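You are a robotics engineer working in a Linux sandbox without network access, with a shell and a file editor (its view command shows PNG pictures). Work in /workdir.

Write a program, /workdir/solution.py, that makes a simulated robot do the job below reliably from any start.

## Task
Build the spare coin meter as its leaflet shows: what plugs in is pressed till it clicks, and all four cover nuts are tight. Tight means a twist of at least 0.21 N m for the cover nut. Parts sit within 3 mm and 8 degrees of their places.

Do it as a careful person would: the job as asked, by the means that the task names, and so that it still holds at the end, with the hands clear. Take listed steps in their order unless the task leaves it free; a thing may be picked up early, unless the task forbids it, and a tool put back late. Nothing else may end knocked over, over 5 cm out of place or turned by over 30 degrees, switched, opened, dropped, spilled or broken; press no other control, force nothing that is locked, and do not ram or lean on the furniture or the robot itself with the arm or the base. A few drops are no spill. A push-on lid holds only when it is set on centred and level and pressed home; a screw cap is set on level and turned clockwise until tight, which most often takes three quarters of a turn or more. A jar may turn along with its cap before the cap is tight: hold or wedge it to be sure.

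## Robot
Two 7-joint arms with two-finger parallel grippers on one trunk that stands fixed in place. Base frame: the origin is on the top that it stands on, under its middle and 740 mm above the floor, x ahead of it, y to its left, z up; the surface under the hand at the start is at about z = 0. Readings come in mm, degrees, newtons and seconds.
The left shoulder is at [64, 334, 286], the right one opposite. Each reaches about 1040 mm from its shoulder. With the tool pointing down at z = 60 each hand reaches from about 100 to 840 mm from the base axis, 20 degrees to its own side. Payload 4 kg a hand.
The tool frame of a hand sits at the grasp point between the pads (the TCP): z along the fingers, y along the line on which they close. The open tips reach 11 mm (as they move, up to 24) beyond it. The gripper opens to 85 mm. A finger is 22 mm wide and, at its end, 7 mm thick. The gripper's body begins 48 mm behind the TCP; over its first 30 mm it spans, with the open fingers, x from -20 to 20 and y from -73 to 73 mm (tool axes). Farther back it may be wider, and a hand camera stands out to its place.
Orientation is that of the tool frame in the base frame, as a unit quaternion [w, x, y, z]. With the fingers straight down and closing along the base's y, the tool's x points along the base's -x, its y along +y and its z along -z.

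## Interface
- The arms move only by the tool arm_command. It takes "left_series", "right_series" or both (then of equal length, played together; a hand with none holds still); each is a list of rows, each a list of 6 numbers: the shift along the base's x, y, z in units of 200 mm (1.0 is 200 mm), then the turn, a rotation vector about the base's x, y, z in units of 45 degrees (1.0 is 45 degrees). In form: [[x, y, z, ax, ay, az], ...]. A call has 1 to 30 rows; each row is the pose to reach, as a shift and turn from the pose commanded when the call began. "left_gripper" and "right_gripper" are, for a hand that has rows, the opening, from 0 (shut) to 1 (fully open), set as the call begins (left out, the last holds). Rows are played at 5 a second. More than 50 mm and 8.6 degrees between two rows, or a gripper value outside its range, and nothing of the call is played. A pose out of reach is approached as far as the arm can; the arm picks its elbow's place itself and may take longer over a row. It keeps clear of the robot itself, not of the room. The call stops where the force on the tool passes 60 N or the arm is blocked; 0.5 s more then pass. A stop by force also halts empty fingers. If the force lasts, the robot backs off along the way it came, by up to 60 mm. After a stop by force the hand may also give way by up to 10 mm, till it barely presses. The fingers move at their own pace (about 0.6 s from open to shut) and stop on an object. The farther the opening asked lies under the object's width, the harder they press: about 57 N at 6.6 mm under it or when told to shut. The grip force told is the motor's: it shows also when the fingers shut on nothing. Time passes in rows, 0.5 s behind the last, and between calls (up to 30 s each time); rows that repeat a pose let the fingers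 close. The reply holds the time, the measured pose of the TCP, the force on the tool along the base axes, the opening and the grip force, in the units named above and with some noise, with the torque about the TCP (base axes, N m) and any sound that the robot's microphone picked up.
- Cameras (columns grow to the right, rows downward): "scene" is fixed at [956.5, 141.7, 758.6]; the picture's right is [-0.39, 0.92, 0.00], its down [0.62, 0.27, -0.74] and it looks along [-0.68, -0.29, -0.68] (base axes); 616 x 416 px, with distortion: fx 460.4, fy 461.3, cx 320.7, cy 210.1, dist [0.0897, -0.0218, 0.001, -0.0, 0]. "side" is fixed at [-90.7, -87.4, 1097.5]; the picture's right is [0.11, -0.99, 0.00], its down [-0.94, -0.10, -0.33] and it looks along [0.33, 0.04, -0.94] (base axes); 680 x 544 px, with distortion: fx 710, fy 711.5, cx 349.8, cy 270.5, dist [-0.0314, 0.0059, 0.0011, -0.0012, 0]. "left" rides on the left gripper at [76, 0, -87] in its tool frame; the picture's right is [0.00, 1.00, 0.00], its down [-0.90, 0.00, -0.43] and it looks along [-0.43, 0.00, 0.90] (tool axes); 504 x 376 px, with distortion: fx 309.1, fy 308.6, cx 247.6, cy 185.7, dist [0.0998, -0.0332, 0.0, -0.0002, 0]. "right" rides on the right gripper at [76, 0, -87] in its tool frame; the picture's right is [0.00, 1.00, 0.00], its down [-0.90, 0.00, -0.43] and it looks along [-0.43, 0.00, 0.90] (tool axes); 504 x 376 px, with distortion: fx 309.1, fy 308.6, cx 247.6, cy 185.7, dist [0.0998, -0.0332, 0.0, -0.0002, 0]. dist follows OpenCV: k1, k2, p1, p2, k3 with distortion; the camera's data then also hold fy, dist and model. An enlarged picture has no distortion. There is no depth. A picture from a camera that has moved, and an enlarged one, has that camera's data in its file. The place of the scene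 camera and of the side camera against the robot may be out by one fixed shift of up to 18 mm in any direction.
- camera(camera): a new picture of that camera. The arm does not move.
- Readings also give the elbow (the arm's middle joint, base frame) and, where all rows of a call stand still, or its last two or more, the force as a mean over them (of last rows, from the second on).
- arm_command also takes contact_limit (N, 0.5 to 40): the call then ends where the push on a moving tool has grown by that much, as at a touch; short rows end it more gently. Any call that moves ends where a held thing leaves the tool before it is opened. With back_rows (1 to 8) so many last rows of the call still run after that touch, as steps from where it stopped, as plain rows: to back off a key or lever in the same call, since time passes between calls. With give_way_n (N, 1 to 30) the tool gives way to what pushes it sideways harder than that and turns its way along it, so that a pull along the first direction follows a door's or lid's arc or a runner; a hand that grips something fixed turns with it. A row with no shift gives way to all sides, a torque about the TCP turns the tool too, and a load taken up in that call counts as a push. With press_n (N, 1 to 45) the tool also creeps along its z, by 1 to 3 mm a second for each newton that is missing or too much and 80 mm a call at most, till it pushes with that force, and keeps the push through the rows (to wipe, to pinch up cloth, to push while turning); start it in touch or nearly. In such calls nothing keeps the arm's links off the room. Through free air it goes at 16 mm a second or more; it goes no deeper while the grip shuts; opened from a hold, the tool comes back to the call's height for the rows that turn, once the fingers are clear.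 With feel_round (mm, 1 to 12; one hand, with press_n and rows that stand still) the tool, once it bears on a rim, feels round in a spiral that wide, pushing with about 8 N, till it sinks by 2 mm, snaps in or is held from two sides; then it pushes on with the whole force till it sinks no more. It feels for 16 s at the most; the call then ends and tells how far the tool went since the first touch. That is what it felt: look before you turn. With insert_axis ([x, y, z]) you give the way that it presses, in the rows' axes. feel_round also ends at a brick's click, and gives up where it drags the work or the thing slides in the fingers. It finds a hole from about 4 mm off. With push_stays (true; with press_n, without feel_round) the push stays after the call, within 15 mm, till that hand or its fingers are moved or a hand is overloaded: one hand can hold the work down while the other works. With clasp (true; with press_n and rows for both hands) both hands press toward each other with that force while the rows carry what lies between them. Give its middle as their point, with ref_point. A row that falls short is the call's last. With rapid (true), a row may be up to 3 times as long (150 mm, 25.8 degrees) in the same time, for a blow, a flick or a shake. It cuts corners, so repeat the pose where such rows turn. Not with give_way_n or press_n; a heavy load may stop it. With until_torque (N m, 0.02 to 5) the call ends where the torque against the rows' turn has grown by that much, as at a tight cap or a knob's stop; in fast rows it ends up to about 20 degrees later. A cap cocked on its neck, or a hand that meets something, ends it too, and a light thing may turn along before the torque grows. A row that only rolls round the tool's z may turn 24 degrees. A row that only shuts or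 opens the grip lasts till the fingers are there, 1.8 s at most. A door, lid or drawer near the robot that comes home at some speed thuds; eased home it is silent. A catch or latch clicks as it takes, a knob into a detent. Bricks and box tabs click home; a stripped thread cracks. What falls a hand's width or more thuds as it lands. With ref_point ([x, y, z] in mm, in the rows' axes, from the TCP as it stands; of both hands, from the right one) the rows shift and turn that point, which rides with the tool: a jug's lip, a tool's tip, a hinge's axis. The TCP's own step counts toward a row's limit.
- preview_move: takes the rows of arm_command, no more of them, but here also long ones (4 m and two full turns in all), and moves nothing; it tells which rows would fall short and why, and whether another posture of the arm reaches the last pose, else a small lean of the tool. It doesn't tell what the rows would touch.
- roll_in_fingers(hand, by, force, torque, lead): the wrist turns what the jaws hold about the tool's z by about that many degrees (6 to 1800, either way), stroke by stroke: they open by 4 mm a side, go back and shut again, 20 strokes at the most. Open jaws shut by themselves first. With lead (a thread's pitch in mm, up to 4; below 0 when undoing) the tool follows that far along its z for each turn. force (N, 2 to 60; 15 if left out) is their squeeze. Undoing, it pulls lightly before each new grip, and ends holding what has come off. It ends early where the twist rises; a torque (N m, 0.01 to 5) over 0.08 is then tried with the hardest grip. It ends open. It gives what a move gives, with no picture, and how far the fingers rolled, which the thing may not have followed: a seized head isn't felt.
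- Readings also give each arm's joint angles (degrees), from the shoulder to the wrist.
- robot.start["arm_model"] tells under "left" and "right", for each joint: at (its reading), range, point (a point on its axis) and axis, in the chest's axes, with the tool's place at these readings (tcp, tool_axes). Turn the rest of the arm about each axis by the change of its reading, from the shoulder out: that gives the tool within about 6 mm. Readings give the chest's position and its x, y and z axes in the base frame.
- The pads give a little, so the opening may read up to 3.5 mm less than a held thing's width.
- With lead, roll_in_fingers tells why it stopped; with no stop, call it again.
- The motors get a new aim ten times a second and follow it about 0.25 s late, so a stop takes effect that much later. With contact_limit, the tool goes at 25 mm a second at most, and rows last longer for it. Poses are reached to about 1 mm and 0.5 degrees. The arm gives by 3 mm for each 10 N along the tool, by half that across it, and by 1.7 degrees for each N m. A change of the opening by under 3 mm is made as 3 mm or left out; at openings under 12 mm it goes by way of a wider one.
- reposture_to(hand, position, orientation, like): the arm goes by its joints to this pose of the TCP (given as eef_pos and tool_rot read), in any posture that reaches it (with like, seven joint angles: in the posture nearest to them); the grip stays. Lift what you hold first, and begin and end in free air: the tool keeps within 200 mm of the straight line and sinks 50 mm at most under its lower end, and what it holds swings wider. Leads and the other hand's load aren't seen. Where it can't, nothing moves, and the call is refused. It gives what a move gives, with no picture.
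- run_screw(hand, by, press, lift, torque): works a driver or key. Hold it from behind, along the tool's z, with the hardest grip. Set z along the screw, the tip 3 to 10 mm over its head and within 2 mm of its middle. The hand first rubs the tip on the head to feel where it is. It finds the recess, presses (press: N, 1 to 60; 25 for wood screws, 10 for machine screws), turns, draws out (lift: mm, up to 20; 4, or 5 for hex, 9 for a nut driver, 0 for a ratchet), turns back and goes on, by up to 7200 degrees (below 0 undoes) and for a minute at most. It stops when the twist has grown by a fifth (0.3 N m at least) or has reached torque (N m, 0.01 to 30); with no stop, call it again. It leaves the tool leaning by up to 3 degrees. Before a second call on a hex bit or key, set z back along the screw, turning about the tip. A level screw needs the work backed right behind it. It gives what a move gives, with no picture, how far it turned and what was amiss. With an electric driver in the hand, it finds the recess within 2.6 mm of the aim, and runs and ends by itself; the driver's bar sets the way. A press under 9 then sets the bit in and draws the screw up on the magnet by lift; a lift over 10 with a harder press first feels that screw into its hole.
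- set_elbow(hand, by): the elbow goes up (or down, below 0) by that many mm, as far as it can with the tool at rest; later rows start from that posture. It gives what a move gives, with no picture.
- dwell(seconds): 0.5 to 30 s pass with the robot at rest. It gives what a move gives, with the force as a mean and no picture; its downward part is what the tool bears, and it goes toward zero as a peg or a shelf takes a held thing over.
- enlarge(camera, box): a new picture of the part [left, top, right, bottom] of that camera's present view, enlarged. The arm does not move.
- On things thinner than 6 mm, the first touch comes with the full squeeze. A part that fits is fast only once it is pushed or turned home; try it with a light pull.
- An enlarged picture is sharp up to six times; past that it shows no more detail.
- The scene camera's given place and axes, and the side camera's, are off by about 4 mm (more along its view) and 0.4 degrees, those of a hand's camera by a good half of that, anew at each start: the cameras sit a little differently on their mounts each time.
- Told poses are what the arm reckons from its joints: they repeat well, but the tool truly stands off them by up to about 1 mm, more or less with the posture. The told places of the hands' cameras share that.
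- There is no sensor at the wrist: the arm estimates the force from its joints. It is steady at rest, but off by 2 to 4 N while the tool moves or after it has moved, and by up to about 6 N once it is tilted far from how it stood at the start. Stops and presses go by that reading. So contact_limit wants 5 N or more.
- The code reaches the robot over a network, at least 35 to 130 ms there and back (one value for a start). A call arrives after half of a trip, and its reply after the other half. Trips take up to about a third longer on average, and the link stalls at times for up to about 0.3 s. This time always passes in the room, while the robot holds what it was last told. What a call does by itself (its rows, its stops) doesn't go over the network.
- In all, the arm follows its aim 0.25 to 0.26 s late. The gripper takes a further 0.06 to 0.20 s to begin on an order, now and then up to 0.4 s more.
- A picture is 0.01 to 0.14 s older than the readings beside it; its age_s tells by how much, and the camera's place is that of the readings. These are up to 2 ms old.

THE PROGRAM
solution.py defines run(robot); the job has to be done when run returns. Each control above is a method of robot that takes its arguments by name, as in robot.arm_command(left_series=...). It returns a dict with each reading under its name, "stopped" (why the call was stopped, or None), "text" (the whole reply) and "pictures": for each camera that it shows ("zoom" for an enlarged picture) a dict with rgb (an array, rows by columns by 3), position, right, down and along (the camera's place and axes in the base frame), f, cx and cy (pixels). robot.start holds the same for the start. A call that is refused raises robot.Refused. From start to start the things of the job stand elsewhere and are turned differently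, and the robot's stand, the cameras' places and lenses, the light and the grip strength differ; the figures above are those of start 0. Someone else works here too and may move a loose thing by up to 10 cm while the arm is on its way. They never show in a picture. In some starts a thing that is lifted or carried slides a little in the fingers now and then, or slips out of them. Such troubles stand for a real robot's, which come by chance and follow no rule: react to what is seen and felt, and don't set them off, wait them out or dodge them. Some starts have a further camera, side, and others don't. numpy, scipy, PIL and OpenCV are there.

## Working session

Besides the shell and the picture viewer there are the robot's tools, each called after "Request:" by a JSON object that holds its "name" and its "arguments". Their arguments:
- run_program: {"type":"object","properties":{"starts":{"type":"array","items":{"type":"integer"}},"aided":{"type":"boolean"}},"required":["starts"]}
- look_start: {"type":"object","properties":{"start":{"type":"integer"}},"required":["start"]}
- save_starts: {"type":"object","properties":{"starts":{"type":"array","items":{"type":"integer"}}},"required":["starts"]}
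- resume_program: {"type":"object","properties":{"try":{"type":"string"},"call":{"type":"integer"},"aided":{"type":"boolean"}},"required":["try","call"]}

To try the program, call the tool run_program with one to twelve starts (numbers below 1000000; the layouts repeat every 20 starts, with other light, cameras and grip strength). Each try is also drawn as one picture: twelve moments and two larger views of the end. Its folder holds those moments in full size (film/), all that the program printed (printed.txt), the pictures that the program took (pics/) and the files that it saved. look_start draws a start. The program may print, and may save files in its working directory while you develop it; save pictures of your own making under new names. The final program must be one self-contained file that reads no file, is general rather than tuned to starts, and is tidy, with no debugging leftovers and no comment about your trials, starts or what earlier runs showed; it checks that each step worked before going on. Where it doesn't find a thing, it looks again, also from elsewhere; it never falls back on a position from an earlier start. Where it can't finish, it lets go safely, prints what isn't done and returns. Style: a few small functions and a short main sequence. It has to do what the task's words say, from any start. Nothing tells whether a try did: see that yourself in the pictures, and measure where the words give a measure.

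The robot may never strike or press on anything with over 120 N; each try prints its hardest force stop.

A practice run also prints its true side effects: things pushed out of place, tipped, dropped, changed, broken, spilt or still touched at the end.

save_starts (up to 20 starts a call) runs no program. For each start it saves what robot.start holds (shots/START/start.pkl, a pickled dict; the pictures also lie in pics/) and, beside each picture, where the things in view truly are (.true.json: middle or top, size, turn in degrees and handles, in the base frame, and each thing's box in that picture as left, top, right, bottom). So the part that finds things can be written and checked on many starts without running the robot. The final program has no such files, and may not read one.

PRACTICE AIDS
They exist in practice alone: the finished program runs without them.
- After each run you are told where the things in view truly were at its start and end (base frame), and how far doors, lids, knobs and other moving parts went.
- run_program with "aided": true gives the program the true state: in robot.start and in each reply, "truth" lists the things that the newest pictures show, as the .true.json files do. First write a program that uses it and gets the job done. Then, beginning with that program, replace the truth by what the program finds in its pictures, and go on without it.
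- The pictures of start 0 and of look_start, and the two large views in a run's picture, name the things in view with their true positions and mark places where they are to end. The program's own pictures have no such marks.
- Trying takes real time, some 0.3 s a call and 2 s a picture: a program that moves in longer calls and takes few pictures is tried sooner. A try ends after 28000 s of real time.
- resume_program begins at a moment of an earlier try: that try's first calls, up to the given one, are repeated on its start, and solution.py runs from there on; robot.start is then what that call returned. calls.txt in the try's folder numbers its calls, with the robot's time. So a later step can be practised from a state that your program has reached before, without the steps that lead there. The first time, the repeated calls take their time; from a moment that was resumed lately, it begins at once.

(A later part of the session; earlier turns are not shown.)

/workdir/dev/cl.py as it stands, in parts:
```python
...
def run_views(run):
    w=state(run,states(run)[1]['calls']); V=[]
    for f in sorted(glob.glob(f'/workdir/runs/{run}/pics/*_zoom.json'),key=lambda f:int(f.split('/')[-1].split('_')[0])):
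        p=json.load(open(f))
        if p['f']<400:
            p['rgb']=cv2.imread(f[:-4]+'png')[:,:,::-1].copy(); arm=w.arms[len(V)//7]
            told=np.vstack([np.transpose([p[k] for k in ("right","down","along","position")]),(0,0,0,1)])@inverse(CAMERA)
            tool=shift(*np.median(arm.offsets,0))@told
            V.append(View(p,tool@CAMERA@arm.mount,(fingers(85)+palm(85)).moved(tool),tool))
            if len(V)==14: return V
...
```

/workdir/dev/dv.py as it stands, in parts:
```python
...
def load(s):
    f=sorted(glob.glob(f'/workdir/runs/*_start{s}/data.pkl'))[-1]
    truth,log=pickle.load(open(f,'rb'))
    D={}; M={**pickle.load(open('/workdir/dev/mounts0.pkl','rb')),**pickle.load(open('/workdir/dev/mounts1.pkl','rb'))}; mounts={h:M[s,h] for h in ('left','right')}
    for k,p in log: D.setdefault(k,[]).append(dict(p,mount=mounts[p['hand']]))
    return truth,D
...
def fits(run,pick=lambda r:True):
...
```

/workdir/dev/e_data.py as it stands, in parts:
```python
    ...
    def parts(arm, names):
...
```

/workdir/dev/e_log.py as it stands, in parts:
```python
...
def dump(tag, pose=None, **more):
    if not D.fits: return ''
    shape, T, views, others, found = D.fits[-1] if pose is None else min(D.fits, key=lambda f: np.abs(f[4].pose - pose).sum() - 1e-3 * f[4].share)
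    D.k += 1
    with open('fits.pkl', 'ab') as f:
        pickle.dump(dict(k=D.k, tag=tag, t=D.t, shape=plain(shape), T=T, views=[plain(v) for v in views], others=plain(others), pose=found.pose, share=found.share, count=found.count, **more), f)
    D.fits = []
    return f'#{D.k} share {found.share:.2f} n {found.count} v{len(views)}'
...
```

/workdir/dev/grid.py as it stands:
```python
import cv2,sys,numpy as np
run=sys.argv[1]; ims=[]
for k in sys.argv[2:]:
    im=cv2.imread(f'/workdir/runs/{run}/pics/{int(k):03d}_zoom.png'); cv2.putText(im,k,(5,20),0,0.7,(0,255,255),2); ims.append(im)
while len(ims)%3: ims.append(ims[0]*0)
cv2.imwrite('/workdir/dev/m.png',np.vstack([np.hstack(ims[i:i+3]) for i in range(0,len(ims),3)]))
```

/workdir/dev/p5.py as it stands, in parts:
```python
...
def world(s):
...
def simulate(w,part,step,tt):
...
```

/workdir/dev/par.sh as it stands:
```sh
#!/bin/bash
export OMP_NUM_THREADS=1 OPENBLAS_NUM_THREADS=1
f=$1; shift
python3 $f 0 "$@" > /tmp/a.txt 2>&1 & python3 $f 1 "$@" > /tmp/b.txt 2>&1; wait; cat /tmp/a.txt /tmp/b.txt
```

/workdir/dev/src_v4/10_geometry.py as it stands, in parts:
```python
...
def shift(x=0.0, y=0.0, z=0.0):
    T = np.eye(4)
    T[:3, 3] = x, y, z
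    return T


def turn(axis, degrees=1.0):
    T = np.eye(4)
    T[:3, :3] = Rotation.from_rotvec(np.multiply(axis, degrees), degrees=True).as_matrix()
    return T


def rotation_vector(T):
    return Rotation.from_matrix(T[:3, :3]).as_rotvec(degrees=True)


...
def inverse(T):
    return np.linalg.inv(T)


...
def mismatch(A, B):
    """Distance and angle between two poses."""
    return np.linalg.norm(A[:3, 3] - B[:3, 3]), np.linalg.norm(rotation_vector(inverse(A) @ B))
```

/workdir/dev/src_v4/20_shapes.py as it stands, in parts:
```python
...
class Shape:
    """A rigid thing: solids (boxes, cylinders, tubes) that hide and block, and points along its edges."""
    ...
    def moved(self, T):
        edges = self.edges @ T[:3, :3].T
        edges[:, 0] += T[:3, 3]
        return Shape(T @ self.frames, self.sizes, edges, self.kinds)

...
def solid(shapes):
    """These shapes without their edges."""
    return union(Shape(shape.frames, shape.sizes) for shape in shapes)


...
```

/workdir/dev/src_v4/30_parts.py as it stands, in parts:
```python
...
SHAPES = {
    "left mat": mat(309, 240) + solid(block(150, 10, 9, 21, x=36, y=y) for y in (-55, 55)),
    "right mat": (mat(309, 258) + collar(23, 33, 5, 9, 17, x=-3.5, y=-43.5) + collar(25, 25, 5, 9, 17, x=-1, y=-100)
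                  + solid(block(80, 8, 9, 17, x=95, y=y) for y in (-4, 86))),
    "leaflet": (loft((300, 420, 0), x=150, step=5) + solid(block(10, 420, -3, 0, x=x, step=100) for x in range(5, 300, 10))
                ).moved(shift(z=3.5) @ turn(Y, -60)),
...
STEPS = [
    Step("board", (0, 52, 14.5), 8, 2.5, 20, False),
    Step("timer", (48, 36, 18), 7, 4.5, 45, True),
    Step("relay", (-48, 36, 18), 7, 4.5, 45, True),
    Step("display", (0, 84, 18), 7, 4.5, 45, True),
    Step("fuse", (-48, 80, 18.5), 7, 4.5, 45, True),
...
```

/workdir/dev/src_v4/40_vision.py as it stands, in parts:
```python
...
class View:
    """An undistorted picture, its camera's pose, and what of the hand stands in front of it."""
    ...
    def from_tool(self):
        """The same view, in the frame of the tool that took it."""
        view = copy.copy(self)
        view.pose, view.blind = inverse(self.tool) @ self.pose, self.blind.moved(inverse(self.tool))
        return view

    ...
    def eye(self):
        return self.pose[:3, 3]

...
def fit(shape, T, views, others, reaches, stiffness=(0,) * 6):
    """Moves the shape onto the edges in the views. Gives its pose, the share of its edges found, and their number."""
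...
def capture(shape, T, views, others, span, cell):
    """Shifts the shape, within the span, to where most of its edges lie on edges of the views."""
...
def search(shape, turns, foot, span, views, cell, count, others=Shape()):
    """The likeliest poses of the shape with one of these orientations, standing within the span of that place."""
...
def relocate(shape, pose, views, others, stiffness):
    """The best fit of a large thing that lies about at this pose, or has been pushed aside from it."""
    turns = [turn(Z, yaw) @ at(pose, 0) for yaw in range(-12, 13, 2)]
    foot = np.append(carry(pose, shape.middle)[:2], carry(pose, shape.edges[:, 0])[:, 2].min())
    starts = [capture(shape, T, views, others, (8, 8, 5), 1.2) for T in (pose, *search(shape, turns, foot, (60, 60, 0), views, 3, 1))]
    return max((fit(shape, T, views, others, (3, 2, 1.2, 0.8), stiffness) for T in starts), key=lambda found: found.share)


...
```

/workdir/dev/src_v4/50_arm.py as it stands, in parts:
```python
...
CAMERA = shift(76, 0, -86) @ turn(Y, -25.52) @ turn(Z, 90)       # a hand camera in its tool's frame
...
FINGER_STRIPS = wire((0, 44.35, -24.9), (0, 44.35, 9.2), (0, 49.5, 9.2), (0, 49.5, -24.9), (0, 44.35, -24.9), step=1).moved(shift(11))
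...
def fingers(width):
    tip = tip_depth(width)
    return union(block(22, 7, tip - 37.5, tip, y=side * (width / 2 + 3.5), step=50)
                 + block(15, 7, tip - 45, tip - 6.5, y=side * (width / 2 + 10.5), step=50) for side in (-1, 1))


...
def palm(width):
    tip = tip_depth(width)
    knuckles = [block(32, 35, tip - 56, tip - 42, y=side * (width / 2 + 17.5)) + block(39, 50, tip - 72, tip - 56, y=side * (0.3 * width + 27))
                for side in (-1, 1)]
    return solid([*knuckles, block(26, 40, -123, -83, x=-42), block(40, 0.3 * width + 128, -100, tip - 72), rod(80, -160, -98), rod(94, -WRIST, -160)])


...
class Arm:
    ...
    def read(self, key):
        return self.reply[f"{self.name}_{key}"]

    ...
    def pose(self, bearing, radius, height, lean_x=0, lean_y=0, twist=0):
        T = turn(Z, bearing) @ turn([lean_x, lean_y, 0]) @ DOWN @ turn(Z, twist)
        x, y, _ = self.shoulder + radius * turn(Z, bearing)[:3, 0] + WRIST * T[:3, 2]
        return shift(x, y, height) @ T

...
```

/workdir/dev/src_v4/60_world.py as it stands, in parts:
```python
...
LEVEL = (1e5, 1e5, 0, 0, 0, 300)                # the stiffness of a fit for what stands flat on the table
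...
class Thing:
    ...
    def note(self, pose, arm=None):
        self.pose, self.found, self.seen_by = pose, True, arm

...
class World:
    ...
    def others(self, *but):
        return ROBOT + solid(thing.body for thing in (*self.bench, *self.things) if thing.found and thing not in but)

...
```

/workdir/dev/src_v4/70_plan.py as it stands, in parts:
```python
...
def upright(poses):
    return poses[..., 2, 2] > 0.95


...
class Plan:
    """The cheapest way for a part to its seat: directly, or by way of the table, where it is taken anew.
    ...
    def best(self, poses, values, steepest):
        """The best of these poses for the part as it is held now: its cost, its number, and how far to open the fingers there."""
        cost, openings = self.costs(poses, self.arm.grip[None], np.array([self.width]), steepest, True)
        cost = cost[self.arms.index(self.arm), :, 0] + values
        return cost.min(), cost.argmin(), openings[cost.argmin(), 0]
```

View /workdir/dev/m.png

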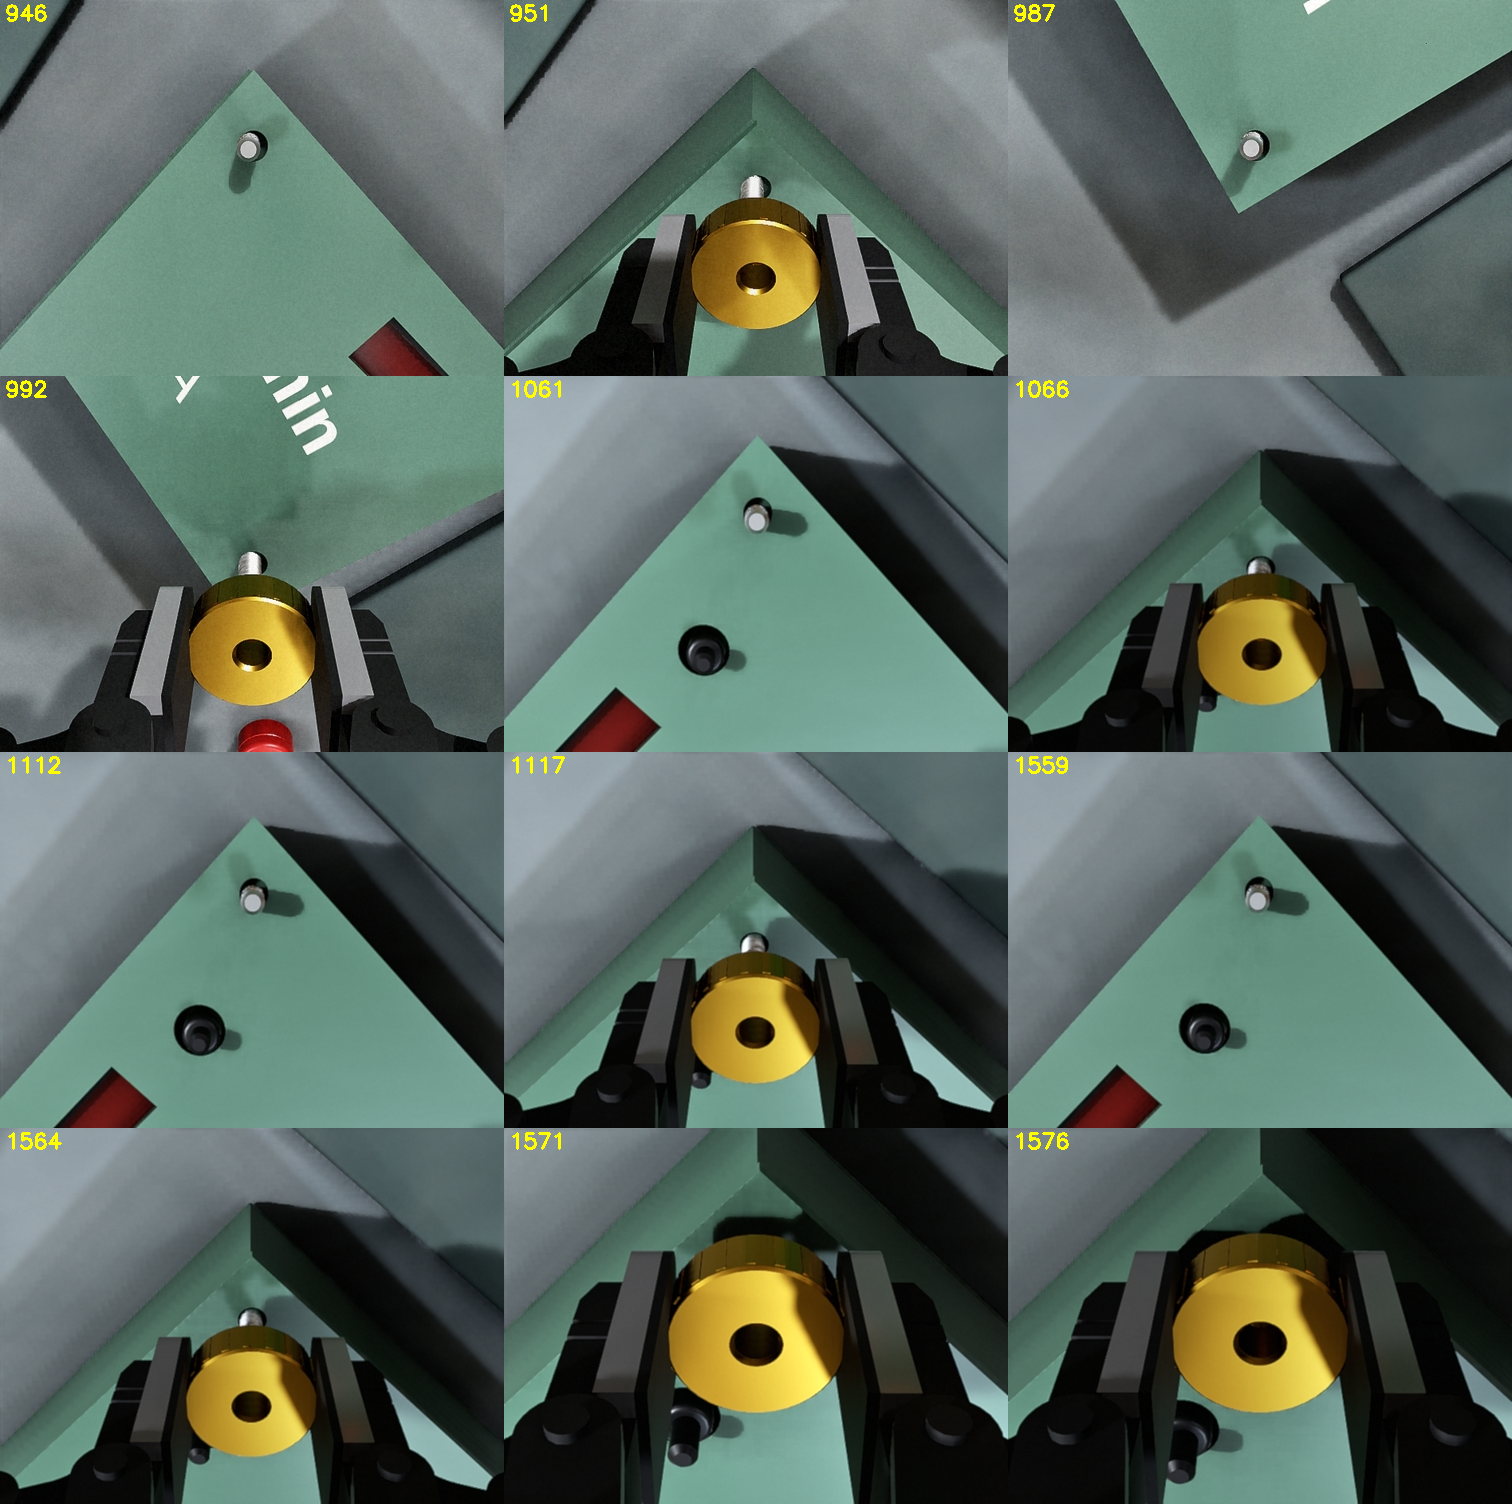

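```bash
cd /workdir; python3 - <<'E'
import re,glob,collections,numpy as np
D=collections.defaultdict(list)
for f in sorted(glob.glob('runs/03[0-4]_*/printed.txt'))+glob.glob('runs/029*/printed.txt'):
    kind=None; placed=False
    for l in open(f,errors='ignore'):
        if '=====' in l: kind=re.search(r'===== (.*) \d',l)[1]; placed=False
        if 'PRESS' in l: placed=True
        m=re.search(r'\] (sight|confirm|examine \w+|hold) .*share ([\d.]+) n (\d+) v(\d)',l)
        if m: D[(m[1] if m[1]!='confirm' else 'confirm'+'_after'*placed, kind if m[1]!='examine case' else kind[:3] in('nut','mou','cap'), m[4] if m[1]=='sight' else '')].append((float(m[2]),int(m[3])))
for k in sorted(D,key=str):
    a=np.array(D[k]); print(k,len(a),'share',np.sort(a[:,0])[:4],np.median(a[:,0]),'n',a[:,1].min(),np.median(a[:,1]))
E
cat dev/dv.py | head -60; cat dev/p5.py
```

```text
('confirm', 'board', '') 12 share [0.56 0.56 0.58 0.6 ] 0.615 n 959.0 1213.0
('confirm', 'cap', '') 18 share [0.51 0.53 0.58 0.61] 0.66 n 43.0 54.0
('confirm', 'chute', '') 15 share [0.58 0.62 0.65 0.65] 0.69 n 230.0 252.0
('confirm', 'cover', '') 11 share [0.46 0.63 0.69 0.74] 0.77 n 239.0 260.0
('confirm', 'display', '') 28 share [0.44 0.45 0.49 0.52] 0.72 n 132.0 177.0
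('confirm', 'fuse', '') 30 share [0.49 0.53 0.59 0.61] 0.685 n 22.0 59.0
('confirm', 'mouthpiece', '') 18 share [0.45 0.54 0.6  0.68] 0.79 n 89.0 210.0
('confirm', 'nut', '') 82 share [0.5  0.55 0.58 0.61] 0.76 n 111.0 181.5
('confirm', 'relay', '') 32 share [0.05 0.07 0.48 0.6 ] 0.72 n 87.0 126.0
('confirm', 'sensor', '') 38 share [0.2  0.28 0.31 0.35] 0.73 n 39.0 108.0
('confirm', 'timer', '') 23 share [0.59 0.65 0.67 0.68] 0.75 n 92.0 122.0
('confirm', 'token box', '') 13 share [0.11 0.49 0.49 0.5 ] 0.54 n 501.0 505.0
('confirm_after', 'board', '') 12 share [0.52 0.55 0.58 0.59] 0.625 n 909.0 1178.0
('confirm_after', 'chute', '') 11 share [0.63 0.63 0.64 0.65] 0.66 n 234.0 234.0
('confirm_after', 'cover', '') 11 share [0.64 0.65 0.68 0.69] 0.74 n 222.0 240.0
('confirm_after', 'token box', '') 11 share [0.61 0.66 0.68 0.68] 0.72 n 378.0 389.0
('examine board', 'board', '') 14 share [0.46 0.46 0.46 0.48] 0.55 n 3727.0 3800.0
('examine cap', 'cap', '') 18 share [0.1  0.49 0.57 0.58] 0.635 n 107.0 163.5
('examine case', False, '') 73 share [0.33 0.36 0.39 0.4 ] 0.49 n 4432.0 7795.0
('examine case', True, '') 48 share [0.42 0.42 0.42 0.45] 0.52 n 2144.0 3101.0
('examine chute', 'chute', '') 4 share [0.52 0.53 0.6  0.67] 0.565 n 553.0 734.5
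('examine cover', 'cover', '') 11 share [0.59 0.6  0.64 0.69] 0.7 n 1571.0 1607.0
('examine display', 'display', '') 21 share [0.53 0.56 0.58 0.59] 0.67 n 536.0 591.0
('examine fuse', 'fuse', '') 24 share [0.42 0.46 0.54 0.55] 0.62 n 177.0 224.0
('examine mouthpiece', 'mouthpiece', '') 13 share [0.49 0.55 0.56 0.56] 0.63 n 596.0 652.0
('examine nut', 'nut', '') 56 share [0.45 0.49 0.51 0.51] 0.64 n 316.0 540.5
('examine relay', 'relay', '') 17 share [0.03 0.03 0.56 0.56] 0.65 n 396.0 460.0
('examine sensor', 'sensor', '') 53 share [0.3  0.36 0.36 0.38] 0.57 n 122.0 395.0
('examine timer', 'timer', '') 16 share [0.57 0.58 0.59 0.6 ] 0.66 n 392.0 462.0
('examine token', 'token box', '') 13 share [0.39 0.41 0.43 0.45] 0.49 n 1244.0 1737.0
('hold', 'board', '') 24 share [0.29 0.38 0.39 0.46] 0.53 n 756.0 1085.0
('hold', 'cap', '') 15 share [0.26 0.31 0.33 0.46] 0.54 n 44.0 53.0
('hold', 'chute', '') 22 share [0.57 0.59 0.6  0.6 ] 0.635 n 250.0 250.0
('hold', 'cover', '') 22 share [0.4  0.44 0.44 0.45] 0.525 n 166.0 181.0
('hold', 'display', '') 12 share [0.61 0.61 0.62 0.63] 0.655 n 152.0 152.0
('hold', 'fuse', '') 12 share [0.23 0.34 0.35 0.36] 0.41500000000000004 n 62.0 62.0
('hold', 'mouthpiece', '') 22 share [0.34 0.42 0.44 0.47] 0.6 n 201.0 202.0
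('hold', 'nut', '') 90 share [0.42 0.44 0.44 0.44] 0.71 n 149.0 172.0
('hold', 'relay', '') 12 share [0.55 0.58 0.58 0.59] 0.615 n 123.0 126.0
('hold', 'sensor', '') 12 share [0.5  0.5  0.5  0.56] 0.595 n 95.0 95.0
('hold', 'timer', '') 12 share [0.52 0.58 0.58 0.6 ] 0.615 n 120.0 122.0
('hold', 'token box', '') 22 share [0.26 0.3  0.3  0.31] 0.405 n 454.0 459.0
('sight', 'board', '1') 12 share [0.31 0.34 0.38 0.43] 0.5549999999999999 n 34.0 40.5
('sight', 'board', '2') 12 share [0.51 0.53 0.56 0.61] 0.635 n 323.0 349.5
('sight', 'cap', '1') 13 share [0.45 0.46 0.46 0.49] 0.49 n 145.0 279.0
('sight', 'cap', '2') 13 share [0.43 0.44 0.44 0.47] 0.48 n 376.0 442.0
('sight', 'chute', '1') 11 share [0.44 0.49 0.51 0.51] 0.53 n 446.0 499.0
('sight', 'chute', '2') 11 share [0.42 0.46 0.47 0.47] 0.52 n 805.0 862.0
('sight', 'cover', '1') 11 share [0.54 0.56 0.57 0.57] 0.58 n 1868.0 2188.0
('sight', 'cover', '2') 11 share [0.52 0.52 0.53 0.53] 0.54 n 4470.0 4773.0
('sight', 'display', '1') 12 share [0.54 0.55 0.55 0.56] 0.585 n 591.0 821.0
('sight', 'display', '2') 12 share [0.49 0.52 0.53 0.53] 0.545 n 1125.0 1185.0
('sight', 'fuse', '1') 12 share [0.55 0.57 0.59 0.6 ] 0.63 n 464.0 472.5
('sight', 'fuse', '2') 12 share [0.45 0.5  0.51 0.53] 0.545 n 849.0 871.0
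('sight', 'mouthpiece', '1') 12 share [0.49 0.5  0.53 0.53] 0.585 n 82.0 103.0
('sight', 'mouthpiece', '2') 12 share [0.45 0.49 0.53 0.54] 0.585 n 145.0 158.0
('sight', 'nut', '1') 44 share [0.5  0.51 0.51 0.53] 0.615 n 51.0 88.0
('sight', 'nut', '2') 44 share [0.38 0.39 0.4  0.4 ] 0.5 n 87.0 169.0
('sight', 'relay', '1') 12 share [0.64 0.65 0.66 0.66] 0.68 n 421.0 583.5
('sight', 'relay', '2') 12 share [0.56 0.59 0.6  0.61] 0.63 n 802.0 1007.0
('sight', 'sensor', '1') 11 share [0.41 0.42 0.46 0.5 ] 0.55 n 196.0 206.0
('sight', 'sensor', '2') 11 share [0.35 0.42 0.42 0.46] 0.53 n 361.0 373.0
('sight', 'timer', '1') 12 share [0.62 0.66 0.68 0.68] 0.705 n 386.0 426.0
('sight', 'timer', '2') 12 share [0.63 0.63 0.63 0.65] 0.655 n 656.0 702.0
('sight', 'token box', '1') 11 share [0.3  0.41 0.43 0.43] 0.45 n 580.0 600.0
('sight', 'token box', '2') 11 share [0.36 0.4  0.42 0.42] 0.45 n 1192.0 1289.0
import sys,glob,pickle,time
for f in sorted(glob.glob('/workdir/src/*.py')):
    exec(compile(open(f).read(),f,'exec'))
np.set_printoptions(precision=2,suppress=True,linewidth=160)
def draw(view,shape,T,others=None,sc=1,col=(255,0,255),im=None):
    if im is None: im=cv2.resize((255*(view.rgb[:,:,::-1]/255.)**0.7).astype('u1'),None,fx=sc,fy=sc,interpolation=cv2.INTER_CUBIC)
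    e=visible_edges(shape,T,view,others or Shape())
    p,t,_=e.moved(T).outline(view.eye)
    for u in view.project(p)[0]:
        u=(u+.5)*sc-.5
        cv2.circle(im,(int(round(u[0]*8)),int(round(u[1]*8))),8,col,-1,cv2.LINE_AA,3)
    return im
def grid(ims,nc):
    ims=list(ims); ims+=[ims[0]*0]*(-len(ims)%nc)
    return np.vstack([np.hstack(ims[i:i+nc]) for i in range(0,len(ims),nc)])
def rect(view,T,z,xr,yr,s,g=10):
    U,V=np.meshgrid(np.arange(xr[0],xr[1],1/s),np.arange(yr[1],yr[0],-1/s))
    px=view.project(carry(T,np.stack([U,V,U*0+z],-1)))[0].astype('f4')
    im=cv2.remap(view.rgb,px,None,cv2.INTER_CUBIC)
    im=(255*(im/255.)**0.7).astype('u1')[:,:,::-1].copy()
    ov=im.copy()
    for u in range(int(np.ceil(xr[0]/g)*g),int(xr[1]),g): cv2.line(ov,(int((u-xr[0])*s),0),(int((u-xr[0])*s),5000),(0,255,255),1)
    for v in range(int(np.ceil(yr[0]/g)*g),int(yr[1]),g): cv2.line(ov,(0,int((yr[1]-v)*s)),(5000,int((yr[1]-v)*s)),(0,255,255),1)
    im=cv2.addWeighted(im,.75,ov,.25,0)
    for u in range(int(np.ceil(xr[0]/g/2)*g*2),int(xr[1]),2*g): cv2.putText(im,str(u),(int((u-xr[0])*s),12),0,.4,(0,0,255))
    for v in range(int(np.ceil(yr[0]/g/2)*g*2),int(yr[1]),2*g): cv2.putText(im,str(v),(0,int((yr[1]-v)*s)),0,.4,(0,0,255))
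    return im
def fixed(p):
    K=np.array([[p['f'],0,p['cx']],[0,p['fy'],p['cy']],[0,0,1]]); K2=K.copy(); K2[1,1]=p['f']
    q=dict(p); q['rgb']=cv2.undistort(p['rgb'],K,p['dist'],None,K2)
    return View(q,np.eye(4),Shape())
NAMES = {'spare meter case': 'case', 'circuit board': 'board', 'meter cover': 'cover', 'timer module': 'timer', 'relay': 'relay', 'meter fuse': 'fuse', 'display module': 'display', 'coin sensor': 'sensor', 'coin chute': 'chute', 'token box': 'token box', 'cover nut': 'nut', 'coin mouthpiece': 'mouthpiece', 'start button cap': 'cap'}
def mkview(p):
    if 'rgb' not in p: p=dict(p,rgb=cv2.imdecode(p['png'],1))
    told=np.vstack([np.transpose([p[key] for key in ("right", "down", "along", "position")]), (0, 0, 0, 1)])
    w=round(p['width'])
    v=View(p,told@p['mount'],(fingers(w)+palm(w)).moved(p['tool']),told@inverse(CAMERA)); v.hand=p['hand']
    return v
def load(s):
    f=sorted(glob.glob(f'/workdir/runs/*_start{s}/data.pkl'))[-1]
    truth,log=pickle.load(open(f,'rb'))
    D={}; M={**pickle.load(open('/workdir/dev/mounts0.pkl','rb')),**pickle.load(open('/workdir/dev/mounts1.pkl','rb'))}; mounts={h:M[s,h] for h in ('left','right')}
    for k,p in log: D.setdefault(k,[]).append(dict(p,mount=mounts[p['hand']]))
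    return truth,D
def bgr(v,g=0.7): return (255*(v.rgb[:,:,::-1]/255.)**g).astype('u1')
STARTS=[60,41,42,43,44,45,46,67,48,49,50,51,52,53,54,55,56,57,58,59]
def unplain(o):
    if 'jpg' in o: return View(dict(o,rgb=cv2.imdecode(o['jpg'],1)),o['pose'],Shape(**o['blind']),o['tool'])
    return Shape(**{k:np.asarray(v,float) for k,v in o.items()})
def fits(run,pick=lambda r:True):
    out=[]
    with open(f'/workdir/runs/{run}/fits.pkl','rb') as f:
        try:
            while 1:
                r=pickle.load(f)
                if pick(r): out.append(dict(r,run=run,shape=unplain(r['shape']),others=unplain(r['others']),views=[unplain(v) for v in r['views']]))
        except (EOFError,pickle.UnpicklingError): pass
    return out
def label(im,t): cv2.putText(im,t,(4,14),0,.5,(0,255,255),1,cv2.LINE_AA); return im
# offline planner
exec(open('/workdir/dev/dv.py').read())
W={**pickle.load(open('/workdir/dev/worldB0.pkl','rb')),**pickle.load(open('/workdir/dev/worldB1.pkl','rb'))}
class NoRobot: start={'pictures':{'left':None,'right':None}}
def world(s):
    bench,meter,loose,t=W[s]; w=World(NoRobot()); arms={a.name:a for a in w.arms}
    w.bench=[Thing(*b) for b in bench]; w.meter.note(meter)
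    for k,T,n in loose: next(p for p in w.parts if p.kind==k and not p.found).note(T,arms.get(n))
    for x in t:
        k=NAMES[x['name']]; want=[p for p in w.parts if p.kind==k and not p.found]
        if want and min(length(th.middle-x['centre']) for th in w.parts if th.found)>10:
            R_=swing(Z,np.array([-.98,-.21,0])) if k=='fuse' else turn(Z,x['yaw'])
            want[0].note(shift(*x['centre'])@R_@shift(*-SHAPES[k].middle))
    for th in w.parts:
        if th.kind=='token box' and th.pose[2,3]<6 and th.pose[2,2]>.99: th.pose[2,3]=8
    return w
def simulate(w,part,step,tt):
    line=''
    for k in range(5):
        t0=time.time(); p=Plan(w,part,step)
        if p.rough: line+=f' AWK{p.cost:.0f}'
        tt.append(time.time()-t0)
        if p.cost==np.inf: return line+' !!NOGRIP'
        a=p.arm; a.grip=p.grip; T=p.pose@p.grip
        line+=f' {a.name[0].upper()}{angle(T[:3,2],-Z):.0f}'+(f'[{p.opening-p.width:.0f}]' if p.opening-p.width<12 else '')+(f'(s{a.strain(T):.0f})' if a.strain(T)>2.5 else '')
        c,k,o=p.best(w.meter.pose@p.seats,0,12)
        if p.direct and c<np.inf: return line+(f'>[{o-p.width:.0f}]' if o-p.width<12 else '')+(f'>(c{c:.0f})' if c>5 else '')
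        c,k,o=p.best(p.places,np.minimum(p.values,200),66); part.note(p.places[k],a)
        line+=f'>{angle((part.pose@p.grip)[:3,2],-Z):.0f}'+('(back)' if k==0 else '')
    return line+' !!LOOP'
if __name__=='__main__':
  for s in STARTS[int(sys.argv[1])::2][:int(sys.argv[2])]:
    w=world(s); line=f'{s%20}:'; tt=[]
    for step in STEPS:
        part=min((th for th in w.parts if th.kind==step.kind),key=lambda th:length(th.middle-w.meter.middle))
        line+=' '+step.kind[:3]+simulate(w,part,step,tt)
        w.parts.remove(part); w.meter.shape+=part.shape.moved(shift(*step.seat))
    print(line,np.round([np.mean(tt),max(tt)],1),flush=True)
```

```bash
cd /workdir; cat > dev/f1.py <<'E'
# shares of wrong fits: prior displaced
exec(open('/workdir/dev/dv.py').read())
g=np.random.default_rng(int(sys.argv[1])); D=collections.defaultdict(list)
for run in [['030_start102','033_start109','034_start110'],['032_start103','033_start106','029_start4']][int(sys.argv[1])]:
    R=fits(run,lambda r:r['tag'].startswith('sight') and len(r['views'])==1 or r['tag']=='examine case' and r['k']%3==0)
    for r in R:
        if r['tag']=='examine case':
            a=g.uniform(0,360); T=turn(Z,0); T=shift(*(turn(Z,a)[:3,0]*95))@r['pose']@turn(Z,g.uniform(-20,20))
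            f=relocate(r['shape'],T,r['views'],r['others'],np.multiply(LEVEL,.1)); 
            if mismatch(f.pose,r['pose'])[0]>3: D[r['tag']].append(f.share)
        else:
            for d in (15,40):
                T=shift(*(turn(Z,g.uniform(0,360))[:3,0]*d))@r['pose']
                T=capture(r['shape'],T,r['views'],r['others'],(6,6,0),1)
                f=fit(r['shape'],T,r['views'],r['others'],(2,1.2,.8),(1e4,1e4,1e3,0,0,5)); D[r['tag']].append(f.share)
for k in D: print(k,np.sort(D[k]))
E
time dev/par.sh dev/f1.py
cat > dev/b1.py <<'E'
exec(open('/workdir/dev/p5.py').read().split("if __name__")[0])
import json
def vw(run,k,w=85):
    f=f'/workdir/runs/{run}/pics/{k:03d}_zoom.json'; p=json.load(open(f)); p['rgb']=cv2.imread(f[:-4]+'png')[:,:,::-1].copy()
    told=np.vstack([np.transpose([p[k] for k in ("right","down","along","position")]),(0,0,0,1)])@inverse(CAMERA)
    return View(p,told@CAMERA@MOUNT,(fingers(w)+palm(w)).moved(told),told)
MOUNT=np.eye(4); run='035_start117'
V=[vw(run,k).from_tool() for k in (10,11)]
for v in V: v.blind=Shape()
T=capture(FINGER_STRIPS,np.eye(4),V,Shape(),(11,8,16),.6); f=fit(FINGER_STRIPS,T,V,Shape(),(.8,.5,.3),(1e6,1e6,1e6,0,0,0)); MOUNT=inverse(f.pose@CAMERA)@CAMERA
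if __name__=='__main__':
  print(MOUNT[:3,3],f.share)
  w=world(57); V=[vw(run,k) for k in (1084,1088,1092)]
  w.meter.pose=relocate(w.meter.shape,shift(295,-53,0.5)@turn(Z,-100),V,Shape(),np.multiply(LEVEL,.1)).pose; print(w.meter.pose[:3,3])
  b=w.parts[0]; best=None
  for a in (-20,-10,0,10,20):
    f=relocate(b.shape,w.meter.pose@shift(0,52,22)@turn(X,a),V,w.others(b),np.zeros(6)); print(a,f.share,(inverse(w.meter.pose)@f.pose)[:3,3],rotation_vector(inverse(w.meter.pose)@f.pose))
    if best is None or f.share>best.share: best=f
  b.note(best.pose,w.arms[0]); pickle.dump((w.meter.pose,b.pose),open('/workdir/dev/b1.pkl','wb'))
  p=Plan(w,b,STEPS[0]); print(p.rough,p.direct,p.cost,len(p.places),p.values[:5],upright(p.pose)); print(simulate(w,b,STEPS[0],[]))
E
python3 dev/b1.py
```

```text
sight board [0.07 0.2  0.21 0.3  0.38 0.67]
sight timer [0.1  0.14 0.23 0.26 0.28 0.3 ]
examine case [0.06 0.07 0.07 0.1  0.1  0.11 0.12 0.14 0.15 0.18 0.2 ]
sight relay [0.12 0.17 0.18 0.2  0.21 0.25]
sight display [0.11 0.17 0.18 0.23 0.27 0.32]
sight fuse [0.09 0.13 0.14 0.19 0.2  0.2 ]
sight sensor [0.13 0.19 0.19 0.21 0.21 0.25]
sight chute [0.08 0.13 0.18 0.19 0.23 0.25]
sight token box [0.1  0.11 0.15 0.2  0.33 0.38]
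sight cover [0.11 0.12 0.17 0.24 0.34 0.39]
sight nut [0.01 0.03 0.05 0.07 0.07 0.08 0.09 0.09 0.1  0.1  0.13 0.13 0.15 0.16 0.17 0.17 0.18 0.19 0.22 0.26 0.26 0.27 0.36 0.36]
sight mouthpiece [0.12 0.2  0.23 0.26 0.3  0.33]
sight cap [0.03 0.09 0.1  0.12 0.12 0.29]
examine case [0.07 0.07 0.09 0.1  0.1  0.1  0.11 0.11 0.13 0.13 0.15 0.15 0.16]
sight board [0.09 0.17 0.18 0.18 0.2  0.36]
sight timer [0.11 0.13 0.14 0.18 0.29 0.32]
sight relay [0.11 0.14 0.15 0.17 0.18 0.23]
sight display [0.13 0.16 0.18 0.22 0.22 0.29]
sight fuse [0.13 0.13 0.14 0.15 0.17 0.23]
sight sensor [0.11 0.12 0.21 0.23 0.34 0.41]
sight chute [0.13 0.16 0.17 0.17 0.18 0.26]
sight token box [0.07 0.15 0.21 0.22 0.24 0.25]
sight cover [0.1  0.11 0.13 0.22 0.22 0.36]
sight nut [0.02 0.03 0.03 0.04 0.04 0.06 0.06 0.08 0.09 0.09 0.1  0.11 0.13 0.16 0.16 0.16 0.16 0.17 0.2  0.21 0.23 0.24 0.35 0.35]
sight mouthpiece [0.11 0.12 0.13 0.15 0.33 0.39]
sight cap [0.04 0.07 0.07 0.11 0.11 0.12 0.13 0.14 0.18 0.4 ]
[ 0.21 -3.84  2.72] 0.8969995356648451
[295.52 -53.77  -0.85]
-20 0.1640662650662497 [-3.11 56.49 19.05] [-18.82   0.31   0.38]
-10 0.18182353749515742 [-3.16 56.83 15.73] [-10.76   0.6   -0.36]
0 0.24022253139903876 [-3.34 59.28 23.87] [4.6  0.5  0.19]
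10 0.24523955744078338 [-3.01 59.66 26.22] [15.6  -0.39 -0.08]
20 0.6528439531636588 [-3.06 59.98 27.18] [24.86 -0.05  0.01]
False False 3.6193593937425375 1 [115.62] False
 R25>25(back) R25>25(back) R25>25(back) R25>25(back) R25>25(back) !!LOOP
real	1m12.771s
user	2m12.056s
sys	0m5.626s
```

```bash
cd /workdir; python3 - <<'E'
import json,glob,numpy as np
for f in sorted(glob.glob('/workdir/runs/035_start114/pics/*_zoom.json'),key=lambda f:int(f.split('/')[-1].split('_')[0]))[58:235]:
    p=json.load(open(f)); 
    if p['position'][2]<205: print(f.split('/')[-1][:-10],np.round(p['position']).astype(int),round(p['f']),end=' | ')
E
```

```text
295 [ 522 -178  179] 318 | 308 [440  55 150] 318 | 309 [440  55 150] 318 | 316 [441  58 132] 318 | 319 [440  58 168] 318 | 325 [418  22 129] 726 | 349 [ 316 -317  193] 858 | 355 [ 348 -299   91] 745 | 384 [ 544 -100  166] 726 | 396 [364  88 159] 559 | 397 [364  88 159] 714 | 411 [260 -11 173] 731 | 458 [295 117  81] 731 | 505 [ 241 -271  176] 722 | 517 [359  32 158] 552 | 518 [360  32 158] 702 | 547 [ 451 -240   87] 627 | 572 [ 320 -292  199] 835 | 578 [218 -85 171] 607 | 590 [486  52 155] 483 | 591 [486  52 155] 577 | 598 [484  51 140] 577 | 615 [ 443 -261  174] 845 | 638 [ 309 -371  190] 866 | 644 [230 -59  85] 891 | 671 [551 -37 164] 852 | 684 [459  47 157] 624 | 685 [459  47 157] 877 | 698 [ 363 -188  175] 779 | 711 [302 118 150] 595 | 712 [302 118 150] 779 | 725 [ 563 -310  176] 633 | 805 [ 616 -244  192] 823 | 811 [ 553 -184  175] 633 | 823 [308 189 152] 518 | 824 [307 189 152] 599 | 828 [307 188 129] 599 | 831 [307 187 166] 601 | 848 [ 436 -157  185] 408 | 934 [349  90 193] 408 | 962 [ 348 -114  187] 408 | 975 [325  64 160] 361 | 976 [325  64 160] 359 | 983 [321  62 139] 359 | 986 [320  60 177] 392 | 1023 [326 -14 197] 318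 | 1028 [407 234 181] 318 | 1036 [327 -14 196] 318 | 1043 [325 -14 166] 318 | 1046 [323 -14 205] 318 | 1051 [561 205 158] 789 | 1063 [287  99 196] 590 | 1064 [287  99 196] 791 | 1070 [289  98 172] 791 | 1111 [246 358 168] 794 | 1123 [474 204 194] 599 | 1124 [474 205 194] 806 | 1131 [472 204 174] 807 | 1158 [299 528 157] 774 | 1170 [258 -84 192] 581 | 1171 [258 -84 192] 779 | 1177 [256 -84 172] 783 | 1189 [193 584 110] 798 | 1217 [384 478 162] 784 | 1230 [467 -90 194] 590 | 1231 [467 -89 194] 790 | 1237 [468 -89 173] 783 | 1265 [ 308 -424  167] 673 | 
```

View /workdir/runs/035_start114/film.png

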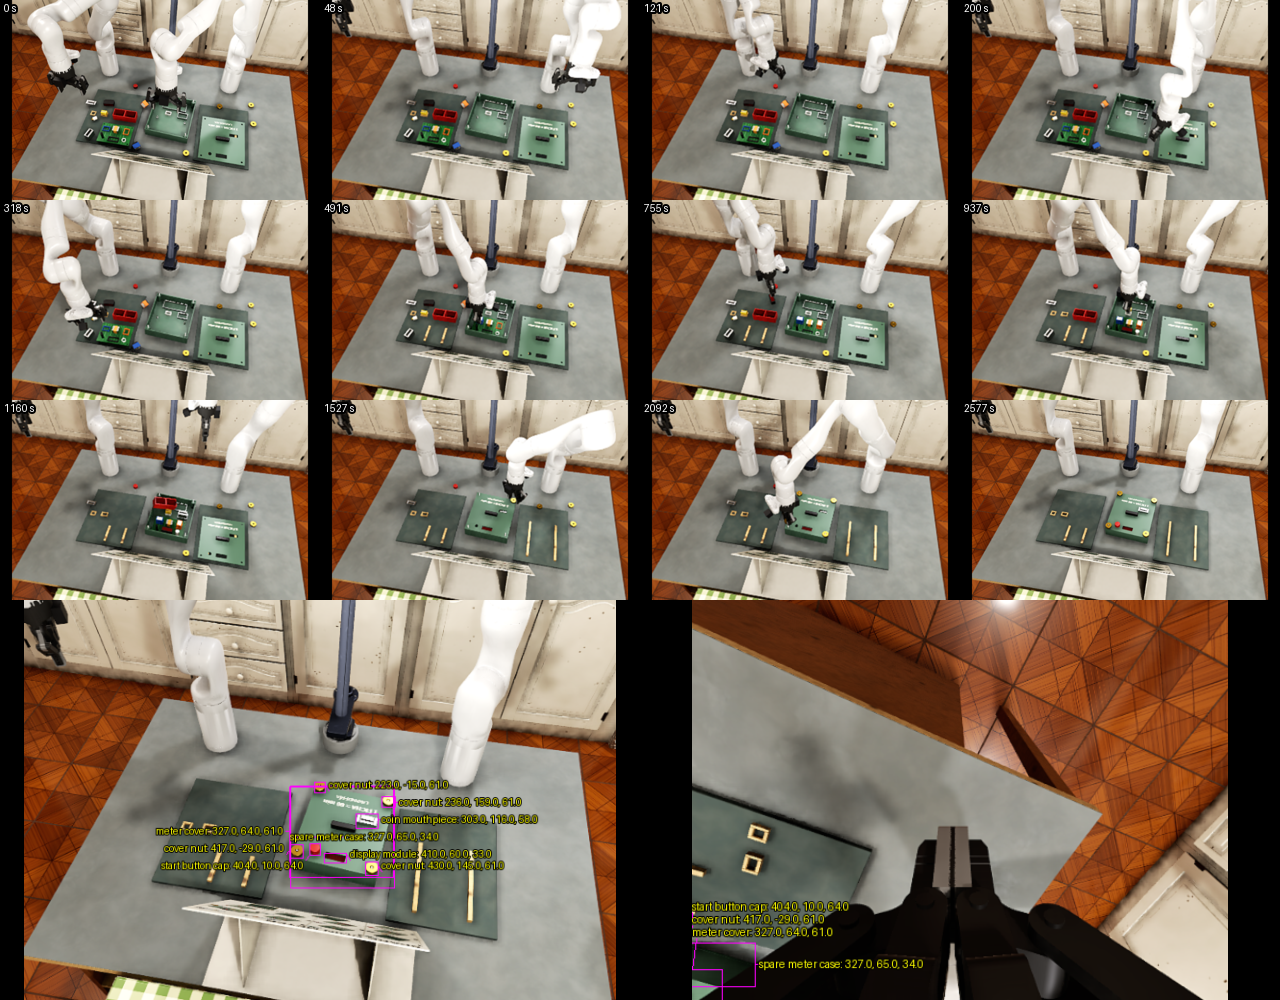

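```bash
cd /workdir; python3 dev/grid.py 035_start114 396 397 517 590 684 934 975 986 1023; sed -n '345,365p' runs/035_start114/calls.txt | tr '\n' ';'; echo; cat > dev/b2.py <<'E'
src=open('/workdir/dev/b1.py').read().split("if __name__=='__main__':\n  print")[0].replace('035_start117','035_start114'); exec(src)
import os
ks=sorted(int(f.split('/')[-1].split('_')[0]) for f in glob.glob(f'/workdir/runs/{run}/pics/*_zoom.json'))
C=shift(327,63,0.5)@turn(Z,-94); B=SHAPES['board']
print([k for k in ks if 400<k<1030])
for k in ks:
    if not 400<k<1030: continue
    v=vw(run,k)
    if v.eye[2]>330 or v.f<400 and k!=1023: continue
    T=C@shift(0,52,14.5); mods={n:shift(*s)@shift(0,-52,-14.5) for n,s in (('timer',(48,36,18)),('relay',(-48,36,18)),('display',(0,84,18)))}
    oth=solid([SHAPES['case'].moved(C)]+[SHAPES[n].moved(T@m) for n,m in mods.items()])
    f=fit(B,capture(B,T,[v],oth,(6,6,3),1),[v],oth,(2,1.2,.8),(1e4,1e4,10,0,0,1))
    if f.share<.4 or f.count<200: continue
    out=f'{k} board {f.share:.2f} {f.count}'
    for n,m in mods.items():
        g=fit(SHAPES[n],f.pose@m,[v],solid([B.moved(f.pose),SHAPES['case'].moved(C)]),(2,1.2,.8),(1e4,1e4,10,300,300,0))
        if g.share>.45 and g.count>50: out+=f' | {n} dz {(g.pose-f.pose@m)[2,3]:.2f} ({g.share:.2f})'
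    print(out)
E
python3 dev/b2.py
```

```text
345 470.9 s arm_command;346 472.3 s arm_command;347 472.4 s preview_move;348 476.6 s arm_command;349 477.4 s arm_command;350 477.4 s enlarge;351 477.6 s preview_move;352 479.1 s arm_command;353 481.9 s arm_command;354 482.7 s arm_command;355 482.7 s enlarge;356 483.0 s enlarge;357 483.8 s arm_command;358 484.6 s arm_command;359 485.3 s arm_command;360 486.1 s arm_command;361 489.2 s arm_command;362 490.8 s arm_command;363 492.6 s arm_command;364 494.2 s arm_command;365 499.4 s preview_move;
[411, 431, 436, 440, 444, 448, 452, 458, 476, 480, 484, 491, 495, 499, 505, 512, 517, 518, 534, 538, 542, 547, 564, 568, 572, 578, 585, 590, 591, 598, 615, 630, 634, 638, 644, 658, 662, 666, 671, 679, 684, 685, 698, 705, 711, 712, 725, 734, 738, 742, 746, 750, 754, 759, 766, 770, 774, 778, 782, 786, 790, 797, 801, 805, 811, 818, 823, 824, 828, 831, 835, 839, 843, 848, 858, 862, 866, 870, 874, 878, 882, 889, 893, 897, 901, 905, 909, 913, 921, 925, 929, 934, 949, 953, 957, 962, 970, 975, 976, 983, 986, 993, 997, 1001, 1005, 1009, 1013, 1018, 1023, 1028]
512 board 0.68 279
517 board 0.61 308
518 board 0.60 230
534 board 0.58 852 | relay dz -1.08 (0.57)
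538 board 0.60 827 | relay dz -0.68 (0.57)
542 board 0.49 826 | timer dz -1.50 (0.47)
585 board 0.63 604 | timer dz 0.96 (0.55) | relay dz -0.42 (0.77)
679 board 0.65 306 | relay dz -0.54 (0.76) | display dz 0.69 (0.47)
711 board 0.51 207
818 board 0.68 296 | relay dz -1.00 (0.69)
823 board 0.40 217
831 board 0.41 219 | relay dz -1.15 (0.63)
993 board 0.43 287 | relay dz 0.12 (0.52)
1009 board 0.46 757 | relay dz -0.50 (0.60) | display dz -0.25 (0.48)
1023 board 0.60 715 | timer dz -2.13 (0.67) | relay dz -1.06 (0.58)
```

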